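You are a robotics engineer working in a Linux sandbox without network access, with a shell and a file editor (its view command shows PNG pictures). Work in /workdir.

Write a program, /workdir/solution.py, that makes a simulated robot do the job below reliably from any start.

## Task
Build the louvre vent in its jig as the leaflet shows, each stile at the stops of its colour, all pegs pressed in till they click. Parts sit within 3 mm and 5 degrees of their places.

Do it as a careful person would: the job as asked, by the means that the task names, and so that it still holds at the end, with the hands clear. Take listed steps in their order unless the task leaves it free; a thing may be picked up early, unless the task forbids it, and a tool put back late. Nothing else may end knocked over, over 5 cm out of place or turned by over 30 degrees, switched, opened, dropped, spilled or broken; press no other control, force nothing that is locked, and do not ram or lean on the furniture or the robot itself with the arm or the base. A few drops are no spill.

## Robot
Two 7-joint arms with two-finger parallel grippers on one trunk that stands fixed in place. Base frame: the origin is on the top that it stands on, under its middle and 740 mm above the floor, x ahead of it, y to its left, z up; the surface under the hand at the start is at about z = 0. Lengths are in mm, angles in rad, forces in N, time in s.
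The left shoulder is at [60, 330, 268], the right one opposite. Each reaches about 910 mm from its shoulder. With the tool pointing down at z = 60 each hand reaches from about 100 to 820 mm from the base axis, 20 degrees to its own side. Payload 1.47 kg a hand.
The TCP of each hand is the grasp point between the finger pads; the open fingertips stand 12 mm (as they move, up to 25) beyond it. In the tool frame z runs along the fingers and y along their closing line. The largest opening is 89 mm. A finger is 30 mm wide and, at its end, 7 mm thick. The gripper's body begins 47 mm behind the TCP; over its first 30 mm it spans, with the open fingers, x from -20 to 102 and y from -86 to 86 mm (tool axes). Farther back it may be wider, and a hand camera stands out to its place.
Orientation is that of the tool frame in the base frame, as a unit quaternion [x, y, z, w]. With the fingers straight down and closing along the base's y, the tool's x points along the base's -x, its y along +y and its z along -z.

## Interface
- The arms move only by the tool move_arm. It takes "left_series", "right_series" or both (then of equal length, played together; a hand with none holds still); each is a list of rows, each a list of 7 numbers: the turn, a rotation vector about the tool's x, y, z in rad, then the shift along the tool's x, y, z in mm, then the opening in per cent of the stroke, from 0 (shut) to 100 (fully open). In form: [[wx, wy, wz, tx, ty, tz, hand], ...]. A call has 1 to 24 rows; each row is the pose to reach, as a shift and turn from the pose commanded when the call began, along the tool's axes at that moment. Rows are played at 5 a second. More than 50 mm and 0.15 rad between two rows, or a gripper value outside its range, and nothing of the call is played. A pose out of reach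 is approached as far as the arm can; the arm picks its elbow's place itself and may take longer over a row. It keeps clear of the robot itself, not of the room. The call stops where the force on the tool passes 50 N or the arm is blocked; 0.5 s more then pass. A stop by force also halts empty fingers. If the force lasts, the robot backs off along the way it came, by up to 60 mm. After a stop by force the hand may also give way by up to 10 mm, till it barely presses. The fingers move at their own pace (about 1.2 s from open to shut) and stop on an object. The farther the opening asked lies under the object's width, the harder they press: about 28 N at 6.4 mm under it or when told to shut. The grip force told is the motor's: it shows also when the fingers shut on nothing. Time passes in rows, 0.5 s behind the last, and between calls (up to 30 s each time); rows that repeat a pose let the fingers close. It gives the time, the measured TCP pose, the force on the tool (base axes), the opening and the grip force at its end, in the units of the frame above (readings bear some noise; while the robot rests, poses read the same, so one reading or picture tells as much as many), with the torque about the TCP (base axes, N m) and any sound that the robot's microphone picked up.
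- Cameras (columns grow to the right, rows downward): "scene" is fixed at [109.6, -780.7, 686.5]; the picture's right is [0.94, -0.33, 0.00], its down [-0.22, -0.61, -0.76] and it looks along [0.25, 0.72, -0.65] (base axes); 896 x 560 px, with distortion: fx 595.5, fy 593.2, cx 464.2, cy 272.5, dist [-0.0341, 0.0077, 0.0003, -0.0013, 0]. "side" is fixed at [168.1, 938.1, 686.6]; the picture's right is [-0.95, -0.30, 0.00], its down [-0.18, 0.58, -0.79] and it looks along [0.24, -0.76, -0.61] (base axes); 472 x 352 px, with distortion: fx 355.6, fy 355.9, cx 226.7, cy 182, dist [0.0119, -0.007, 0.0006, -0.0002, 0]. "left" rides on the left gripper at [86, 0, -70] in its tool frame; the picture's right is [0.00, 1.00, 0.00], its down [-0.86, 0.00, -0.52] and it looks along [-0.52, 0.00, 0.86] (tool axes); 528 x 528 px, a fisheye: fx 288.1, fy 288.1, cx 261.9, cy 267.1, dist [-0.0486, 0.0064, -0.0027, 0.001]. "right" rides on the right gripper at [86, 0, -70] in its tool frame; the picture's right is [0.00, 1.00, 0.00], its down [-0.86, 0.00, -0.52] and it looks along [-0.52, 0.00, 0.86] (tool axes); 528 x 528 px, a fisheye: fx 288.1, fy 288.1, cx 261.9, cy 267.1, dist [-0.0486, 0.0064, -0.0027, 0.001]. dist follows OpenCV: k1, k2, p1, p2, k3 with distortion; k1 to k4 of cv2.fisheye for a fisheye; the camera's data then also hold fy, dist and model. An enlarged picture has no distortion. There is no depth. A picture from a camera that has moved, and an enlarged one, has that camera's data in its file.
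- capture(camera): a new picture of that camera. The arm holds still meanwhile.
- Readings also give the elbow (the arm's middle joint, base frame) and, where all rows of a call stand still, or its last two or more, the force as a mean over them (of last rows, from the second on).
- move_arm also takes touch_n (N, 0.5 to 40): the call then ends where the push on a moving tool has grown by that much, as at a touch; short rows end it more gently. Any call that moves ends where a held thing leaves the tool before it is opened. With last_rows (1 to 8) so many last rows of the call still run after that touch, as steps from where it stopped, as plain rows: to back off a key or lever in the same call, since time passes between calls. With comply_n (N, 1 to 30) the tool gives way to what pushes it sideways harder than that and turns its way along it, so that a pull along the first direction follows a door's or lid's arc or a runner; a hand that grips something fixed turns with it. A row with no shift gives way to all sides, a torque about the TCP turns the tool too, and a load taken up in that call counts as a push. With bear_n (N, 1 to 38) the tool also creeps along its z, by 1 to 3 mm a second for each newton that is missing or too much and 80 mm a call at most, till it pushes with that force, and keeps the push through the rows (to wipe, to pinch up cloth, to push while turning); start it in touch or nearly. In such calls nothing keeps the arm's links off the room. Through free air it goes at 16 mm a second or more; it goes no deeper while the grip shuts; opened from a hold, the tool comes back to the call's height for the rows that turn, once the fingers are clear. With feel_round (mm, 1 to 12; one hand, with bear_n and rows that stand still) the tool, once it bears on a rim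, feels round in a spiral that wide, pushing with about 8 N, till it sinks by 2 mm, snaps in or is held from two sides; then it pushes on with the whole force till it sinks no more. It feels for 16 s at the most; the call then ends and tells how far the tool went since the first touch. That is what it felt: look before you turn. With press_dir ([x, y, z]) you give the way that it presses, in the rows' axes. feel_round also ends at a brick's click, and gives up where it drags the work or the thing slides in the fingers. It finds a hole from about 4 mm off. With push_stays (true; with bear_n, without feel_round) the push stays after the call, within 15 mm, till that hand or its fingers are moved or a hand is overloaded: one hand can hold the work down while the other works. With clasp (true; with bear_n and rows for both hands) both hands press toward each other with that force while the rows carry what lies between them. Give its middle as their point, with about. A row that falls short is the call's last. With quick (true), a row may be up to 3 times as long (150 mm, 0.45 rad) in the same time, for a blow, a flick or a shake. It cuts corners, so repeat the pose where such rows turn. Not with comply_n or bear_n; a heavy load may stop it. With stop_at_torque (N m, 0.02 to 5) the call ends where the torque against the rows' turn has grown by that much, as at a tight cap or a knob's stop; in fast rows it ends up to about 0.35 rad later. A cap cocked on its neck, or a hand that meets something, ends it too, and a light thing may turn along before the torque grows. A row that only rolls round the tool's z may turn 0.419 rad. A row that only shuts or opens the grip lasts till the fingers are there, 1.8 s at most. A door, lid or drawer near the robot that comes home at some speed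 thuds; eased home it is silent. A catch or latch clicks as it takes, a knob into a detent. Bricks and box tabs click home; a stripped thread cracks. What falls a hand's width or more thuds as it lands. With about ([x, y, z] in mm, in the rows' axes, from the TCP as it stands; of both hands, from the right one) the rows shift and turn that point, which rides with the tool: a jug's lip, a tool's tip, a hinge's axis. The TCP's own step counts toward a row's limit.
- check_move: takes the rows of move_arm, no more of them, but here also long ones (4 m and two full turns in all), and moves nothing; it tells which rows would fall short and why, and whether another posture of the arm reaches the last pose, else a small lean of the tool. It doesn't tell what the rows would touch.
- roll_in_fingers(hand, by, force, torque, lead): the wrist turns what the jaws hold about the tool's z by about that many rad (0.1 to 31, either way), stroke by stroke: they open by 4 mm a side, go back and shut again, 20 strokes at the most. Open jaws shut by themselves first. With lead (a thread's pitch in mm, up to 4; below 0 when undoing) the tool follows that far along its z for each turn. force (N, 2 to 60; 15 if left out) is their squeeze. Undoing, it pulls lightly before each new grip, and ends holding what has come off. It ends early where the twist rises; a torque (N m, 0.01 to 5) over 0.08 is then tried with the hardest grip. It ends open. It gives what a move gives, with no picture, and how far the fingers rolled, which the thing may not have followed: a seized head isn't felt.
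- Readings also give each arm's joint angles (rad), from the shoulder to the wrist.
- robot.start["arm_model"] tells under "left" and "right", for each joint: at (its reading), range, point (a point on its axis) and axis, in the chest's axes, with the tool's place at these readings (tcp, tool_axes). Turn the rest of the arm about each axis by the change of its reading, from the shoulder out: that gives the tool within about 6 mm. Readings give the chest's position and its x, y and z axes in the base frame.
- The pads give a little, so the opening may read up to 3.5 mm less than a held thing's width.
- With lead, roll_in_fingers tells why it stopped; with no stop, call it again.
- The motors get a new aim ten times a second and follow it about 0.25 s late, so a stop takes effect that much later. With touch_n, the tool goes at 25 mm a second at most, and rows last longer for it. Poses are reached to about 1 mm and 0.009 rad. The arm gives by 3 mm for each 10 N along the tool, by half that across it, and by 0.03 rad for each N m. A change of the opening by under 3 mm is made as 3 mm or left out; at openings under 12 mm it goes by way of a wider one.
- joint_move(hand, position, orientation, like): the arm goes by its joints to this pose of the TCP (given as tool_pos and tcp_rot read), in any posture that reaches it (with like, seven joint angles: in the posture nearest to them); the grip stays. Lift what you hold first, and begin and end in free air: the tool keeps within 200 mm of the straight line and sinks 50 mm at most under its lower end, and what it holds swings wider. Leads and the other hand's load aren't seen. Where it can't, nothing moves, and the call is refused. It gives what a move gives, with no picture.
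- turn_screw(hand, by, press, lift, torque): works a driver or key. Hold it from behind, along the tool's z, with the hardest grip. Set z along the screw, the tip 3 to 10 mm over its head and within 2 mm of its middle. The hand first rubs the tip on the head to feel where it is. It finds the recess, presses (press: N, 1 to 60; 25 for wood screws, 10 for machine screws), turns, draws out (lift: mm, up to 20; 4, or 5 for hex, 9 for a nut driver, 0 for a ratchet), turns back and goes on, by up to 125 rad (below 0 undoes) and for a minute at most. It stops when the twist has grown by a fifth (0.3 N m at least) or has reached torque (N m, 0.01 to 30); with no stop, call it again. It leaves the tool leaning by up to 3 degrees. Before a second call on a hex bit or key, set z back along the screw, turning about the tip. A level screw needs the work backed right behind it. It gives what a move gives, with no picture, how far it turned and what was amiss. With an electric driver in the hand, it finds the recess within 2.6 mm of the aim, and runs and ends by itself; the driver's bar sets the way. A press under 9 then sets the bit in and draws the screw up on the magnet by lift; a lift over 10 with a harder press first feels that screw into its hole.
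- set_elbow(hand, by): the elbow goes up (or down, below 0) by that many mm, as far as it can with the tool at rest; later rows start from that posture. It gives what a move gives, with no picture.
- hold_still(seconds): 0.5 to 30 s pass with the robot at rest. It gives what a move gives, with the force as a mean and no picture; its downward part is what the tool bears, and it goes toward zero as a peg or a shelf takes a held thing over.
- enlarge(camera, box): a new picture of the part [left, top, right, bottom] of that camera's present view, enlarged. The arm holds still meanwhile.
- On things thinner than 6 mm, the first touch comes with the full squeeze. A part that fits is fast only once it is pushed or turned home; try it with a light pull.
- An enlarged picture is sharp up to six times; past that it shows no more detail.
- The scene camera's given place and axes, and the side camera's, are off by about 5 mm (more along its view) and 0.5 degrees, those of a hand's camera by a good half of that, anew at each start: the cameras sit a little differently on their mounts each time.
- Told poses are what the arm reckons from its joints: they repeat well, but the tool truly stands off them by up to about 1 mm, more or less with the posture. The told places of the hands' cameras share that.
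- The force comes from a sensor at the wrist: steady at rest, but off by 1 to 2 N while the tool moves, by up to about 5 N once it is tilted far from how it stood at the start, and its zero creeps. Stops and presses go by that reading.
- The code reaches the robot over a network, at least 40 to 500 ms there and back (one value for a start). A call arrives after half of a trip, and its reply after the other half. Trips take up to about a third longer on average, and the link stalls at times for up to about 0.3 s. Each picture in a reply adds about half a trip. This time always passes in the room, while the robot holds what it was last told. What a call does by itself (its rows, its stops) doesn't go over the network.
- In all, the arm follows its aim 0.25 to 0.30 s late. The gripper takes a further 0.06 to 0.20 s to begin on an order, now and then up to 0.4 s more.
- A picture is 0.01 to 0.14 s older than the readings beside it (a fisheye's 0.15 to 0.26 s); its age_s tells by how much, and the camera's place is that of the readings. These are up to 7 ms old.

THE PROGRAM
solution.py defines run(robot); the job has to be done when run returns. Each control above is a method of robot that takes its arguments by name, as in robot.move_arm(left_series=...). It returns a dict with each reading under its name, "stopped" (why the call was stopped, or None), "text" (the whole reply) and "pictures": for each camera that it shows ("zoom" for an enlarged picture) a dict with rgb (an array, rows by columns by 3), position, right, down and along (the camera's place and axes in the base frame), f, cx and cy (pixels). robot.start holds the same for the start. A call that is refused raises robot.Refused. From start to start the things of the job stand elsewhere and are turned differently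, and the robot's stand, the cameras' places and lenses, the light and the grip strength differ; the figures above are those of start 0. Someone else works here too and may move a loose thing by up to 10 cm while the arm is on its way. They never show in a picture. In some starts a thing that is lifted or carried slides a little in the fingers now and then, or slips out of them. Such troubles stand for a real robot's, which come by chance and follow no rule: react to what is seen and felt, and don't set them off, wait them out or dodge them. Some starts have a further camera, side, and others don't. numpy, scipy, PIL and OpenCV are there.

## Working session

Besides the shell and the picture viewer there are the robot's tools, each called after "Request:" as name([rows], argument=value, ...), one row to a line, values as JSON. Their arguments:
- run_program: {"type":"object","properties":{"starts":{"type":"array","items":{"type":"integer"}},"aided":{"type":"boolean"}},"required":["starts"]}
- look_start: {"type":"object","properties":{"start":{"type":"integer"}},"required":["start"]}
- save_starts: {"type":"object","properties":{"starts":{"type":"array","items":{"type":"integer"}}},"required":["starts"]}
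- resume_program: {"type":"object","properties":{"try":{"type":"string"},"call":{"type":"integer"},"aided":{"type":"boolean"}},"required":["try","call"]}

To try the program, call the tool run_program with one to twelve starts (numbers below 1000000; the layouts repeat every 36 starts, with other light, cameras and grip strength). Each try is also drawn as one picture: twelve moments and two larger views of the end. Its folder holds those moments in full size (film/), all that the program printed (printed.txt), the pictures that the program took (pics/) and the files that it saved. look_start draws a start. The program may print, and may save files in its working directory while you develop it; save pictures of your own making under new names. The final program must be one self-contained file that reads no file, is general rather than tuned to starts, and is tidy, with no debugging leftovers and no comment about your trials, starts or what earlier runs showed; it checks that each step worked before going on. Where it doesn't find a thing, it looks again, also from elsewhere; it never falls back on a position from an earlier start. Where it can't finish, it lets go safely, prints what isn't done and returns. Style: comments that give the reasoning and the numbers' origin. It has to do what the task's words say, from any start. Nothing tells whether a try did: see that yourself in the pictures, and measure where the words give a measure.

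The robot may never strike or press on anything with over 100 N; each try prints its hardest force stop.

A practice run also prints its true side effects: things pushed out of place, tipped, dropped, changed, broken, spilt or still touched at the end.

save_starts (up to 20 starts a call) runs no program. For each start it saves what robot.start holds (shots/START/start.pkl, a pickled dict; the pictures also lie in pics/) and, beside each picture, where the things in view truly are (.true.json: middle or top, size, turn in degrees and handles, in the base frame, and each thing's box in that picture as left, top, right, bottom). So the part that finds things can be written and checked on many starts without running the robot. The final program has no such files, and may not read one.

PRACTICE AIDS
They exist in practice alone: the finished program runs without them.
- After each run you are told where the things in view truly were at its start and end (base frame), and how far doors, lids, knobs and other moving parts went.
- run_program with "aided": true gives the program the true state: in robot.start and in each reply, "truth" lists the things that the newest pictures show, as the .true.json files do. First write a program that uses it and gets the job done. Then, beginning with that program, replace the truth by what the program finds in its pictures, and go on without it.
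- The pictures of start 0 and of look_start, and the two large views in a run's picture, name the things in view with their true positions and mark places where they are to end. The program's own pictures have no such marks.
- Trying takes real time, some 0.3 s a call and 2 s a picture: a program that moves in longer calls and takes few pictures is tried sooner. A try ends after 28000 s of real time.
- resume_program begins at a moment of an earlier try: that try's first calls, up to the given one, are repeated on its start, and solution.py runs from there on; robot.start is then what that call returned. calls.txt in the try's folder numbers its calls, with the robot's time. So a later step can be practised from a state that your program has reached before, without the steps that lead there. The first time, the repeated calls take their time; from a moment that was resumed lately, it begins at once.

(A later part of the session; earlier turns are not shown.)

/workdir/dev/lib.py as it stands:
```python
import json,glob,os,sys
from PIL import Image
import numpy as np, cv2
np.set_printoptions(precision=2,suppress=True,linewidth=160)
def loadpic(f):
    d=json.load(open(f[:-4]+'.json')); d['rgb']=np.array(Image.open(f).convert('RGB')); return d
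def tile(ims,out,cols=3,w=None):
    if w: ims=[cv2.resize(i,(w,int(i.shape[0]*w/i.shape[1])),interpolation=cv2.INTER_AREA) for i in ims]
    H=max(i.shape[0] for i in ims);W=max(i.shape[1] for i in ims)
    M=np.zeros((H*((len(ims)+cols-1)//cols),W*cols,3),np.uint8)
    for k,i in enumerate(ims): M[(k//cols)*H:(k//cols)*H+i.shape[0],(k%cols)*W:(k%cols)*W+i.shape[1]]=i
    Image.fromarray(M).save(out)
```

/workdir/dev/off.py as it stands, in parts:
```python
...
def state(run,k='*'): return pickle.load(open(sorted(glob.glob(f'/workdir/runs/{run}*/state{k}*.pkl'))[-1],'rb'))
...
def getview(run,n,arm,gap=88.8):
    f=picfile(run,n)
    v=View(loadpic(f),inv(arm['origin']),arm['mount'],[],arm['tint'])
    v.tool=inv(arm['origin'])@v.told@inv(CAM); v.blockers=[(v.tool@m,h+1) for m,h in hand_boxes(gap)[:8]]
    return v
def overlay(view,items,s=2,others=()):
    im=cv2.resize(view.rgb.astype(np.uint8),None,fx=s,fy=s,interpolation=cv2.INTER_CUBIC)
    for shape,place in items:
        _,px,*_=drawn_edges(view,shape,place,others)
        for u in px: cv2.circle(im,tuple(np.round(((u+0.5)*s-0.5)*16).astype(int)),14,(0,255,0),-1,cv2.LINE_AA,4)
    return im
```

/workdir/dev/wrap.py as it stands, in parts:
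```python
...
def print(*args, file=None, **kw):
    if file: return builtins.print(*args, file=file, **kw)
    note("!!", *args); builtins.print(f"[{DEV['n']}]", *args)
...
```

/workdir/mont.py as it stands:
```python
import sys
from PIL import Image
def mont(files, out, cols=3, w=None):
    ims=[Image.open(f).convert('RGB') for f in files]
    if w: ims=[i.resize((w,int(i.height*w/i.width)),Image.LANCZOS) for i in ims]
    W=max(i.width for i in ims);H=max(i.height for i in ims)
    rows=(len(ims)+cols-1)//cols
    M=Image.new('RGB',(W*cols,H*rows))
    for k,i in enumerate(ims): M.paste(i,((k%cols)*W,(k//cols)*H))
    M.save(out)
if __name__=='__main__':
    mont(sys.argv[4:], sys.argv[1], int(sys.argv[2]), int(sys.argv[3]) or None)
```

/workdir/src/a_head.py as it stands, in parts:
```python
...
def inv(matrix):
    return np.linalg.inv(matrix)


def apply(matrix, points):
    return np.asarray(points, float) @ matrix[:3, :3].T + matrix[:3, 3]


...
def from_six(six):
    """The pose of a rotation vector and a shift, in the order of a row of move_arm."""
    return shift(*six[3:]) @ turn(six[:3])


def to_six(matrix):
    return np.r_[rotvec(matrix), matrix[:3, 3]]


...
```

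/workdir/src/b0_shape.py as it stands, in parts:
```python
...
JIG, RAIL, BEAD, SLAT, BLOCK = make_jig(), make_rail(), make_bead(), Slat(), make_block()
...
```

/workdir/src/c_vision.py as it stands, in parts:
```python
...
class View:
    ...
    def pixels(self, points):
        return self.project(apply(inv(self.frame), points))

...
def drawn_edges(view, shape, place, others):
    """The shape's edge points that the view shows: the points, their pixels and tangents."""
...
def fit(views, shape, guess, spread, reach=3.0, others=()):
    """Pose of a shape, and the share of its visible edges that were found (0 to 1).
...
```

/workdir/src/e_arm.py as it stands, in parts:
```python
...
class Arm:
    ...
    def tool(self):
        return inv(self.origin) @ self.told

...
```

```bash
cd /workdir; R=runs/014_start2; python3 mont.py /tmp/a.png 3 560 $R/o0095* $R/o0097* $R/o0122* runs/014_start1/o0153* runs/014_start5/o0164* runs/014_start5/o0169*; grep 'cand slat' $R/notes.txt | head -12 | cut -c1-90; grep -E '^(9[5-9]|10[3-9]|12[2-4]) ' $R/log.txt | cut -c1-150
```

```text
[49] cand slat [-89.28 225.44  29.26] 0.83 0.77 1.00
[49] cand slat [-109.61  314.05   28.37] 0.95 0.86 1.00
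[49] cand slat [-82.98 195.54  28.71] 0.80 0.70 1.00
[49] cand slat [-102.97  285.41   29.06] 0.89 0.59 1.00
[49] cand slat [-96.01 255.51  28.59] 0.87 0.76 1.00
[49] cand slat [-170.96  467.09   30.15] 0.47 0.35 1.00
[101] cand slat [-109.6   312.8    29.59] 0.94 0.91 1.00
[101] cand slat [-96.3  255.15  29.99] 0.71 1.00 1.00
[101] cand slat [-82.78 193.39  29.04] 0.85 0.95 1.00
[101] cand slat [-90.08 226.22  29.15] 0.95 0.70 1.00
[101] cand slat [-103.21  285.49   30.02] 0.84 0.63 1.00
[127] cand slat [-108.84  309.69   28.75] 0.90 0.90 1.00
95 capture None {'camera': 'right'} 0.9s
96 move_arm right {'right_series': 4, 'touch_n': 6} 2.8s 183.5 [270.  208.1  55.1] [0.  0.1 0.1] 14.1 [ 0.89  0.66  0.39  1.67 -0.35  0.96  1.22] None
97 capture None {'camera': 'right'} 1.5s
98 move_arm right {'right_series': 2} 1.8s 185.7 [268.8 214.5 125.4] [0.2 0.2 0.3] 14.1 [ 0.89  0.57  0.41  1.59 -0.3   1.11  1.18] None
99 check_move right {'right_series': 1} 0.3s every row is in reach
103 check_move right {'right_series': 3} 0.3s every row is in reach
104 move_arm right {'right_series': 8} 1.4s 193.9 [271.9 204.3 124.6] [-0.1  0.2  0.4] 17.6 [ 0.82  0.49  0.43  1.75 -0.24  0.95  1.13] None
105 capture None {'camera': 'right'} 1.1s
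106 move_arm right {'right_series': 4, 'touch_n': 6} 2.0s 198.7 [270.9 204.1  55.6] [-0.1  0.   0.2] 17.6 [ 0.84  0.58  0.39  1.82 -0.29  0.77  1.16] 
107 capture None {'camera': 'right'} 0.9s
108 move_arm right {'right_series': 1} 1.9s 201.0 [270.7 204.5  56.4] [-1.5  0.1  2.9] 8.0 [ 0.83  0.58  0.4   1.82 -0.28  0.77  1.15] None {'left_mea
109 move_arm right {'right_series': 3} 2.1s 202.6 [272.3 203.   90.9] [ 0.   0.2 -0.3] 8.0 [ 0.82  0.52  0.42  1.8  -0.24  0.84  1.13] None
122 capture None {'camera': 'right'} 0.9s
123 move_arm right {'right_series': 4, 'touch_n': 6} 2.4s 230.1 [261.2 242.3  76.2] [-0.3  0.1  1.4] 14.1 [ 1.06  0.69  0.25  1.5  -0.24  1.04  1.17] 
124 move_arm right {'right_series': 2} 1.6s 231.5 [261.  244.5 123.8] [-0.2  0.   0.2] 13.4 [ 1.06  0.64  0.26  1.45 -0.22  1.15  1.16] NoneTraceback (most recent call last):
  File "/workdir/mont.py", line 12, in <module>
    mont(sys.argv[4:], sys.argv[1], int(sys.argv[2]), int(sys.argv[3]) or None)
    ~~~~^^^^^^^^^^^^^^^^^^^^^^^^^^^^^^^^^^^^^^^^^^^^^^^^^^^^^^^^^^^^^^^^^^^^^^^
  File "/workdir/mont.py", line 4, in mont
    ims=[Image.open(f).convert('RGB') for f in files]
         ~~~~~~~~~~^^^
    fp = builtins.open(filename, "rb")
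FileNotFoundError: [Errno 2] No such file or directory: 'runs/014_start5/o0169*'
```

View /tmp/a.png

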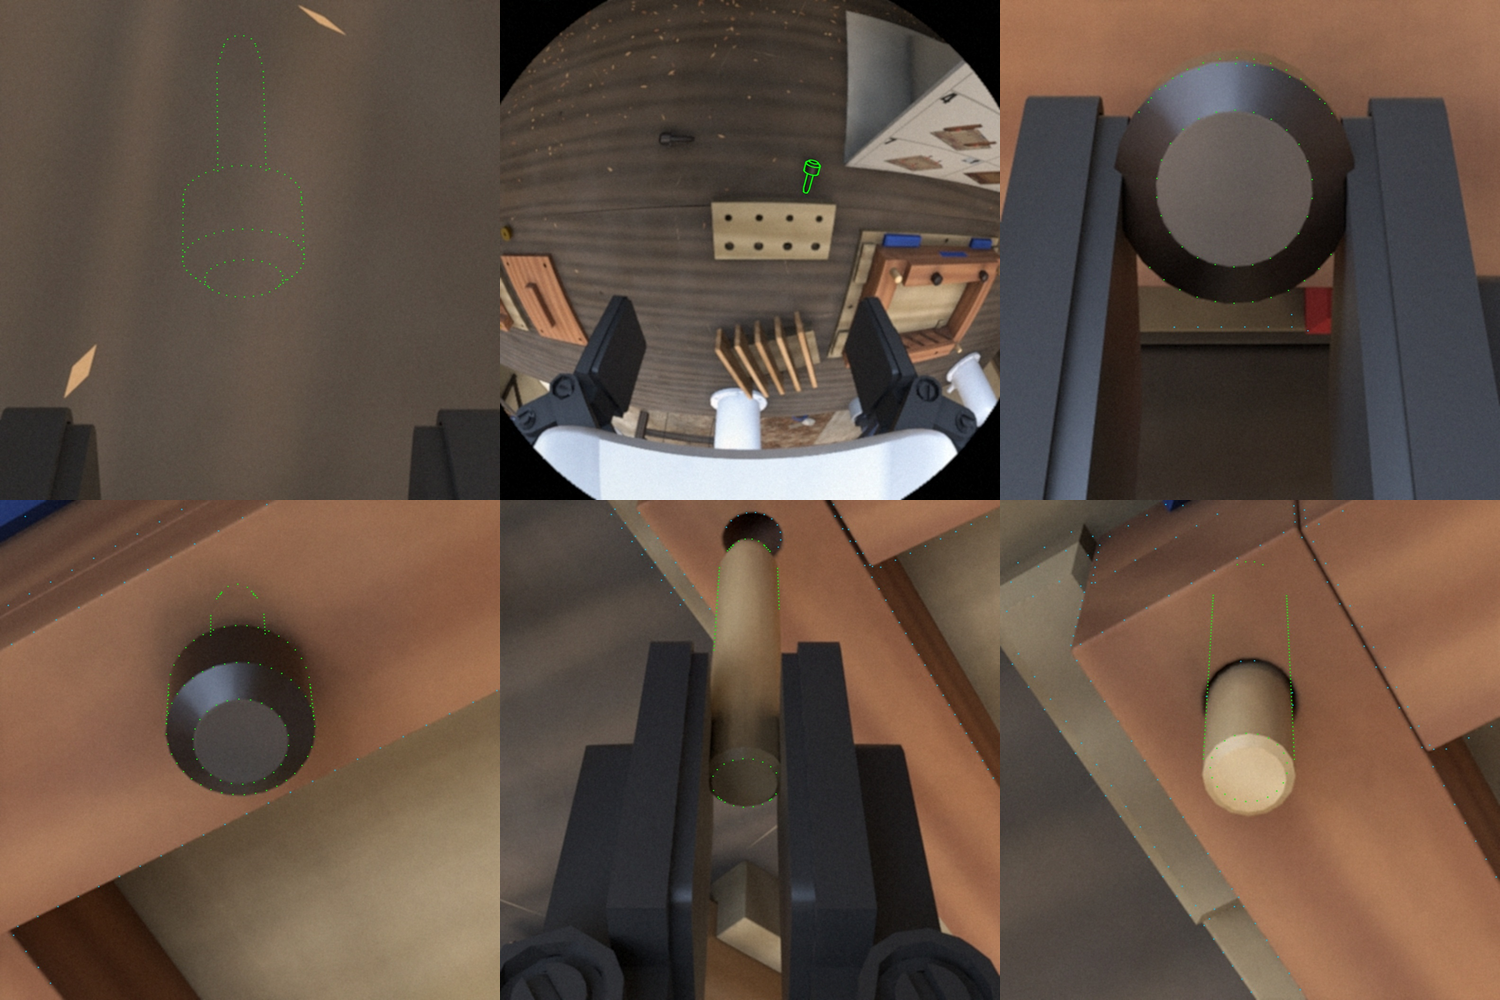

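```bash
cd /workdir; R=runs/014_start2; python3 mont.py /tmp/a.png 3 520 $R/o0095* $R/o0097* $R/o0122* runs/014_start1/o0153* runs/014_start5/o0164* runs/014_start5/o0202*
```

```text
(no output)
```

View /tmp/a.png

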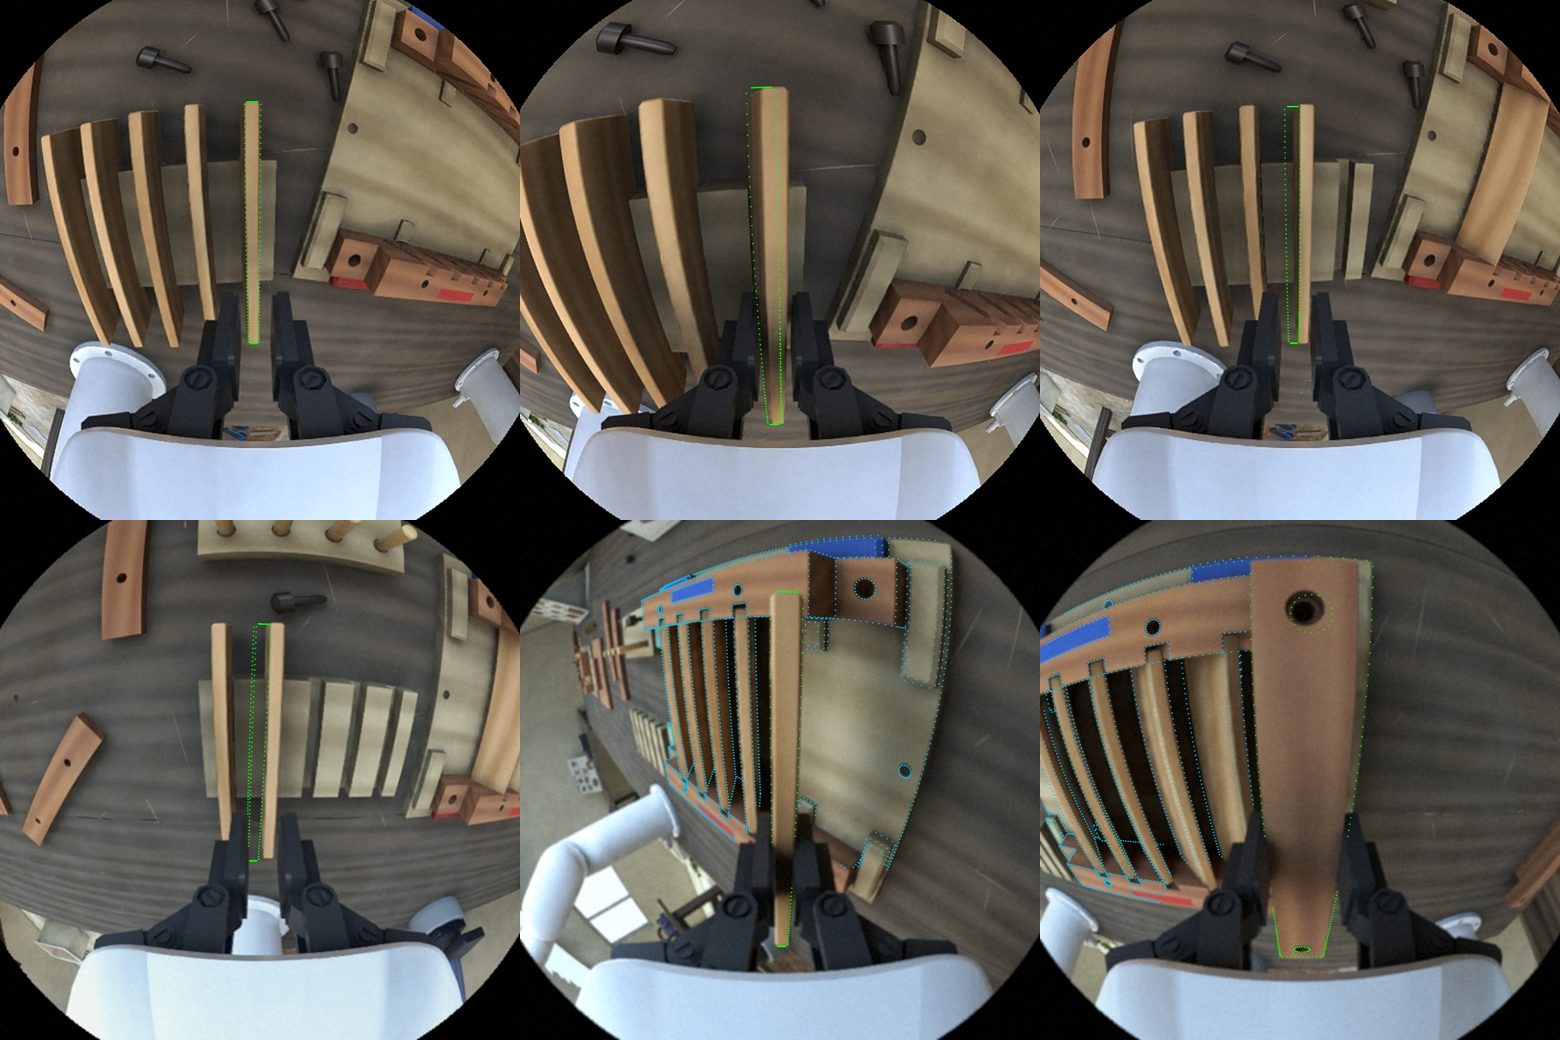

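```bash
cd /workdir; cat >> dev/off.py <<'E'
import re
SH={s.name:s for s in list(globals().values()) if isinstance(s,Shape)}
def p6(t):
    v=np.array([float(x) for x in re.findall(r'-?\d+\.?\d*(?:e-?\d+)?',t)][:6]); v[:3]=np.radians(v[:3]); return from_six(v)
def f6(m): a=to_six(m); return f"<{np.degrees(a[:3]).round(1)} {a[3:].round(1)}>"
def events(run):
    d=glob.glob(f'/workdir/runs/{run}*')[0]; st=state(run); arms={a['side']:a for a in st['arms']}
    for l in open(d+'/notes.txt'):
        m=re.match(r'\[(\d+)\] (\w+) (.*)',l)
        if not m: continue
        n,kind,rest=int(m[1]),m[2],m[3]
        if kind=='take': grip=p6(rest); wd=[float(x) for x in re.findall(r'\d+\.?\d*',rest[rest.index('>'):].replace('float64',''))]
        if kind=='confirm':
            m=re.match(r'(.*) (left|right) ',rest); shape,side=SH[m[1]],m[2]
        if kind in('confirm','held'): yield n,kind,shape,arms[side],grip,wd,rest
E
cat > dev/x6.py <<'E'
from off import *
np.set_printoptions(precision=1,suppress=True,linewidth=200)
for run in sys.argv[1:]:
  for n,kind,shape,arm,grip,wd,rest in events(run):
    if kind!='held': continue
    v=getview(run,n,arm,wd[0]); guess=v.tool@inv(grip)
    turns,shifts=(np.sqrt(grip[:3,:3]**2@np.square(s)) for s in ((0.01,0.06,0.01),(3,0.7,2)))
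    if shape is SLAT: turns[1]=0
    out=[]
    for reach in (3.0,1.0):
        p,s=fit([v],shape,guess,np.r_[turns,shifts],reach); out.append(f"{s:.2f} {f6(inv(v.tool)@p@inv(guess)@v.tool)}")
    print(n,shape.name[:8],arm['side'][0],re.sub(' +',' ',' | '.join(out)))
E
python3 dev/x6.py 014_start5 014_start2
```

```text
61 red stil l 0.81 <[-0.5 0.1 -0. ] [-0.6 0.3 0.3]> | 0.81 <[-0.5 0.1 -0. ] [-0.6 0.3 0.3]>
79 blue sti r 0.75 <[-0.5 0.1 0. ] [-0.2 0.1 0.2]> | 0.75 <[-0.5 0.1 0. ] [-0.2 0.1 0.2]>
96 slat r 0.74 <[-0.1 -0. 0.5] [ 0.8 -0.2 -1.5]> | 0.74 <[-0.1 -0. 0.5] [ 0.8 -0.2 -1.5]>
113 slat r 0.76 <[-0.1 0. 0.4] [ 0.2 -0.1 -1.2]> | 0.79 <[-0.1 0. 0.4] [ 0.2 -0. -1.3]>
130 slat r 0.72 <[0.1 0. 0. ] [ 0.1 0.3 -0.5]> | 0.72 <[0.1 0. 0. ] [ 0.1 0.3 -0.5]>
147 slat r 0.76 <[-0.1 0. 0.4] [ 1.4 -0.2 -1.6]> | 0.65 <[-0.1 -0. 0.3] [-0.4 -0.2 -0.6]>
164 slat r 0.65 <[-0.1 0. 0.4] [ 1.1 -0.2 -1.6]> | 0.67 <[-0.1 0. 0.4] [ 0.3 -0.2 -1.3]>
169 slat r 0.34 <[-0.1 -0. -0. ] [ 0.7 -0.6 -4.2]> | 0.33 <[-0.1 -0. -0.3] [-1. -0.5 -0. ]>
185 slat r 0.73 <[-0.1 0. 0.4] [-1. -0.2 -1.4]> | 0.64 <[-0.1 -0. 0.1] [-1.1 -0.4 -1.2]>
202 rail r 0.74 <[ 0.2 -0.5 -0. ] [0.3 0.3 0.1]> | 0.74 <[ 0.2 -0.5 -0. ] [0.3 0.3 0.1]>
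207 rail r 0.48 <[-0.6 3.6 1.9] [-3. -1.9 -8.4]> | 0.30 <[-0.3 0.4 1.1] [-0.4 -1.1 -0.9]>
212 rail r 0.39 <[-0.5 2.4 0.6] [-0.9 -1.4 -4.4]> | 0.32 <[-0.3 0.6 0.7] [-0.5 -1.1 -1.1]>
231 rail r 0.75 <[ 0.1 -0. 0.1] [0.6 0.2 0.3]> | 0.75 <[ 0.1 -0. 0.1] [0.6 0.2 0.3]>
248 rail r 0.76 <[ 0.3 -0.4 0.1] [0.6 0.4 1.2]> | 0.76 <[ 0.3 -0.4 0.1] [0.6 0.4 1.2]>
266 corner p l 0.72 <[ 0.3 -0. 0. ] [-1.9 0.7 -0.2]> | 0.74 <[ 0.5 -0.9 0. ] [-0.2 0.9 -1.3]>
282 corner p l 0.74 <[ 0.9 -0.4 0. ] [-0.9 0.9 0.3]> | 0.77 <[ 1. -0.7 0. ] [-0.4 1. -0.1]>
299 corner p l 0.70 <[ 0.7 -0.4 0. ] [-1.8 0.7 1.2]> | 0.63 <[ 0.8 2.1 -0. ] [-3.5 0.8 2. ]>
315 corner p l 0.79 <[ 0.6 -0.8 0. ] [-0.6 0.8 0.1]> | 0.79 <[ 0.7 -0.9 0. ] [-0.4 0.8 -0.1]>
357 cover be l 0.82 <[-0.1 -0.1 0. ] [-1.1 0.3 0.6]> | 0.82 <[-0.1 -0.1 0. ] [-1.1 0.3 0.6]>
374 cover be l 0.86 <[ 0. -0.2 0. ] [0.2 0.5 0.9]> | 0.86 <[ 0. -0.2 0. ] [0.2 0.5 0.9]>
400 button p l 0.69 <[ 0.4 0.1 -0.3] [-0.4 0.9 -0.7]> | 0.64 <[ 0.4 1.5 -0.3] [-1.7 0.8 -0. ]>
423 button p l 0.67 <[ 0. 0.3 -0. ] [-0.5 0.7 -1.6]> | 0.64 <[ 0.2 -6.2 -0.1] [ 5.2 0.8 -2.8]>
447 button p l 0.64 <[ 0.4 0.1 -0.3] [-0.7 0.9 -1.3]> | 0.55 <[ 0.4 -6.9 -0.3] [ 4.6 1. -1.7]>
66 red stil l 0.80 <[-0. -0.1 -0.2] [-0.3 0.3 -1.2]> | 0.80 <[ 0. -0.1 -0.2] [-0.3 0.3 -1.2]>
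84 blue sti r 0.82 <[-0.6 0.1 0.1] [-1.7 0.3 -0.8]> | 0.82 <[-0.6 0.1 0.1] [-1.7 0.3 -0.8]>
112 slat r 0.77 <[ 0. -0. 0.1] [-0.1 0.4 0.3]> | 0.73 <[-0.1 0. -0.2] [-0.1 -0.2 0.3]>
138 slat r 0.93 <[0.1 0. 0.2] [-1.5 0.4 -0.8]> | 0.74 <[-0. 0. -0.1] [-0.7 -0. -1.1]>
164 slat r 0.92 <[0.1 0. 0.2] [-2.2 0.4 -0.4]> | 0.80 <[ 0.1 -0. 0.2] [ 1. 0.5 -1.9]>
190 slat r 0.81 <[ 0.1 -0. 0.2] [ 1. 0.5 -2.4]> | 0.80 <[ 0.1 -0. 0.2] [ 0.1 0.5 -1.9]>
214 slat r 0.94 <[0.1 0. 0.2] [-1.5 0.4 -0.9]> | 0.94 <[0.1 0. 0.2] [-0.7 0.5 -1.2]>
231 rail r 0.75 <[ 0.3 -0.8 0.1] [ 1.3 0.7 -0.9]> | 0.84 <[ 0.3 -0.3 0.1] [-1.5 0.8 -0.6]>
248 rail r 0.85 <[ 0.2 -0.3 0.1] [-0.3 0.6 -1.1]> | 0.85 <[ 0.2 -0.3 0.1] [-0.3 0.6 -1.1]>
253 rail r 0.60 <[0.2 7.4 0. ] [-3.8 0.7 -2.5]> | 0.40 <[-0.3 1.5 0.9] [-0.7 -0.5 -2.6]>
271 corner p l 0.73 <[ 0.8 -1. 0. ] [1.7 0.6 0.9]> | 0.60 <[ 0.8 0.5 -0. ] [ 0.5 0.5 -0.1]>
288 corner p l 0.74 <[ 0.2 -0.9 0. ] [ 0.9 0.3 -0.6]> | 0.74 <[0.7 0.1 0. ] [-1.2 0.9 1. ]>
304 corner p l 0.72 <[ 0.2 -0.1 -0. ] [-1. 0.5 -0.1]> | 0.72 <[ 0.3 -0. -0. ] [-1.2 0.6 0. ]>
320 corner p l 0.80 <[ 1.1 0.7 -0. ] [-2.2 1. 3.1]> | 0.80 <[ 1.1 0.6 -0. ] [-2.1 1. 3. ]>
363 cover be l 0.83 <[-0.2 -0.1 0.1] [-0.7 0.1 0.6]> | 0.83 <[-0.2 -0.1 0.1] [-0.7 0.1 0.6]>
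382 cover be l 0.86 <[-0.1 -0. -0.1] [-0.2 0.2 0.9]> | 0.86 <[-0.1 -0. -0.1] [-0.2 0.2 0.9]>
399 button p l 0.67 <[ 0.1 0.8 -0. ] [-0.9 0.5 -1.1]> | 0.67 <[ 0.1 0.8 -0. ] [-0.9 0.5 -1.1]>
418 button p l 0.78 <[ 0.5 1.7 -0.5] [-0.4 0.7 -0.5]> | 0.79 <[ 0.5 1.9 -0.5] [-0.5 0.7 -0.4]>
```

```bash
cd /workdir; cat > dev/x7.py <<'E'
from off import *
np.set_printoptions(precision=1,suppress=True,linewidth=200)
ims=[]
for run,ns in (('014_start5',(96,147,164,185)),('014_start2',(112,164,190))):
  for n,kind,shape,arm,grip,wd,rest in events(run):
    if n not in ns or kind!='held': continue
    v=getview(run,n,arm,wd[0]); guess=v.tool@inv(grip)
    p,s=fit([v],shape,guess,[0.01,0,0.01,3,0.7,2],3)
    im=overlay(v,[],6); col=[]
    _,px,*_=drawn_edges(v,shape,p,())
    for u in px[::3]: cv2.circle(im,tuple(np.round((u+0.5)*6-0.5).astype(int)),1,(0,255,0),-1)
    for x in (82,-82):
        c=(v.pixels(apply(p,[x,0,22]))*6).astype(int); col.append(im[c[1]-100:c[1]+100,c[0]-110:c[0]+110])
    ims.append(np.vstack(col))
Image.fromarray(np.hstack(ims)).save('/tmp/a.png')
E
python3 dev/x7.py
```

```text
(no output)
```

View /tmp/a.png

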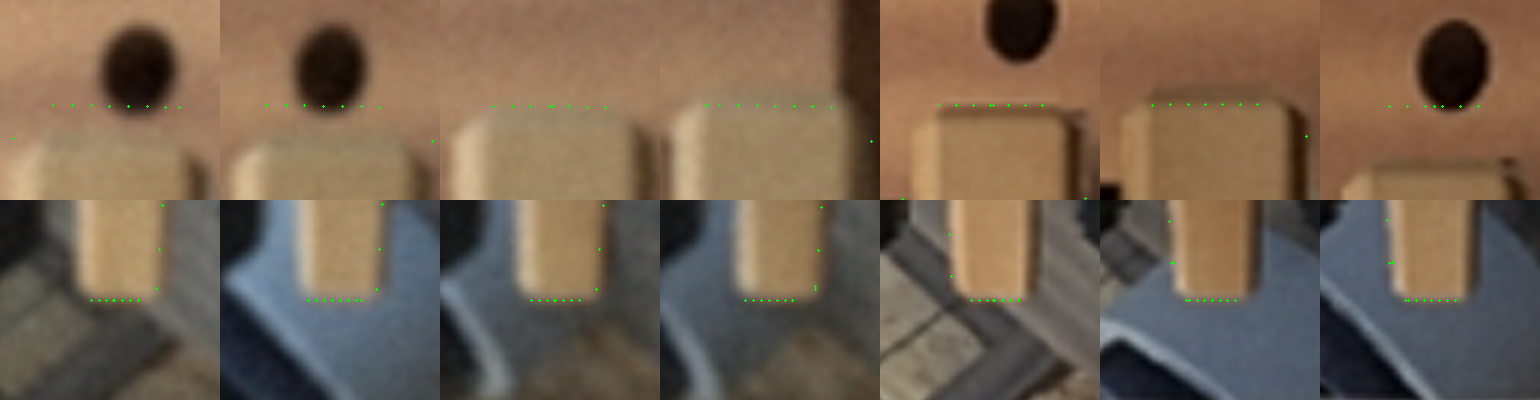

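```bash
cd /workdir; for s in 1 2 5; do echo == $s; grep -E 'cand button|hole' runs/014_start$s/notes.txt | head -12 | cut -c1-80 | grep -v hole; grep -A40 '===== 2[0-9] button' runs/014_start$s/notes.txt | grep 'take\|confirm\|!!\|cand' | grep -v true-est | tail -9| cut -c1-100 | sed 's/np.float64//g; s/ \+/ /g'; done;  python3 mont.py /tmp/a.png 3 520 runs/014_start1/o0396* runs/014_start2/o0427* runs/014_start5/o0464* $(ls runs/014_start1/o04*found* | head -1) $(ls runs/014_start2/o04*found* | head -1)  $(ls runs/014_start5/pics/*left.png | tail -1)
```

```text
== 1
[49] cand button peg [-116.06  275.84    6.34] 0.53 1.00 1.00
[49] cand button peg [-117.18  241.23    6.84] 0.61 1.00 1.00
[49] cand button peg [194.71 309.32   6.48] 0.72 1.00 1.00
[49] cand button peg [ 62.71 267.99   6.09] 0.66 1.00 1.00
[49] cand button peg [ 17.79 241.24   6.52] 0.66 1.00 1.00
[49] cand button peg [195.76 204.62   6.62] 0.68 1.00 1.00
[49] cand button peg [-116.02  308.67    6.83] 0.50 1.00 1.00
[401] cand button peg [197.05 204.46 6.38] 0.71 1.00 1.00
[401] cand button peg [ 54.68 267.52 6.37] 0.74 0.58 1.00
[401] !! button peg: no hand can get at the button peg
[404] cand button peg [196.81 204.45 6.43] 0.70 1.00 1.00
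[404] cand button peg [ 54.48 267.41 6.44] 0.73 0.61 1.00
[404] !! button peg: no hand can get at the button peg
[404] !! button peg: no hand can get at the button peg
[404] !! Traceback (most recent call last): / File "solution.py", line 1603, in run / (job.att
[405] !! end 21 button peg 730s cpu 55s
== 2
[49] cand button peg [ 19.05 274.82   5.87] 0.78 0.90 1.00
[49] cand button peg [209.75 189.46   6.39] 0.76 1.00 1.00
[49] cand button peg [ 64.81 211.89   5.98] 0.80 0.46 1.00
[49] cand button peg [-102.47  153.98    6.71] 0.54 0.97 1.00
[49] cand button peg [ 33.69 163.91   6.45] 0.54 1.00 1.00
[49] cand button peg [-395.16  -26.01    6.19] 0.61 0.72 1.00
[52] cand button peg [209.46 189.79   6.65] 0.80 1.00 1.00
[52] cand button peg [ 19.45 275.58   6.5 ] 0.78 1.00 1.00
[52] cand button peg [ 64.78 212.08   6.16] 0.77 0.80 1.00
[52] cand button peg [ 19.16 155.27   6.32] 0.64 1.00 1.00
[52] cand button peg [-109.56  154.31    7.32] 0.53 0.98 1.00
[52] cand button peg [-63.6  150.03   7.27] 0.58 0.87 1.00
[427] !! button peg: the button peg is not where it was seen
[430] cand button peg [ 33.93 162.96 5.63] 0.82 1.00 1.00
[430] cand button peg [ 65.7 211.95 6.2 ] 0.73 0.87 1.00
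[430] cand button peg [ 36.07 155.06 7. ] 0.57 1.00 1.00
[430] !! button peg: no hand can get at the button peg
[430] !! button peg: no hand can get at the button peg
[430] !! button peg: no hand can get at the button peg
[430] !! Traceback (most recent call last): / File "solution.py", line 1603, in run / (job.att
[431] !! end 22 button peg 955s cpu 61s
== 5
[43] cand button peg [216.81 307.22   6.07] 0.61 1.00 1.00
[43] cand button peg [-185.06  264.36    6.53] 0.52 0.76 1.00
[43] cand button peg [ 85.09 150.86   6.62] 0.65 0.99 1.00
[43] cand button peg [ 36.53 150.62   6.64] 0.54 0.78 1.00
[43] cand button peg [-51.78 229.14   6.47] 0.66 1.00 1.00
[46] cand button peg [273.73 281.17   6.16] 0.77 1.00 1.00
[46] cand button peg [ 92.5  351.12   6.04] 0.77 0.77 1.00
[46] cand button peg [ 49.21 156.56   6.41] 0.49 0.86 1.00
[46] cand button peg [-103.83  153.73    7.97] 0.51 0.74 1.00
[46] cand button peg [221.29 306.44   6.81] 0.57 0.53 1.00
[46] cand button peg [107.96 151.71   6.81] 0.53 0.93 1.00
[464] !! button peg: the button peg is not where it was seen
[468] !! button peg: no button peg was found
[471] cand button peg [ 59.68 159.21 6.33] 0.46 1.00 1.00
[471] !! button peg: no button peg was found
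[474] cand button peg [ 60.02 159.19 6.33] 0.50 1.00 1.00
[474] cand button peg [ 86.72 160.13 6.95] 0.50 0.66 1.00
[474] !! button peg: no button peg was found
[474] !! Traceback (most recent call last): / File "solution.py", line 1603, in run / (job.att
[475] !! end 23 button peg 866s cpu 62s
```

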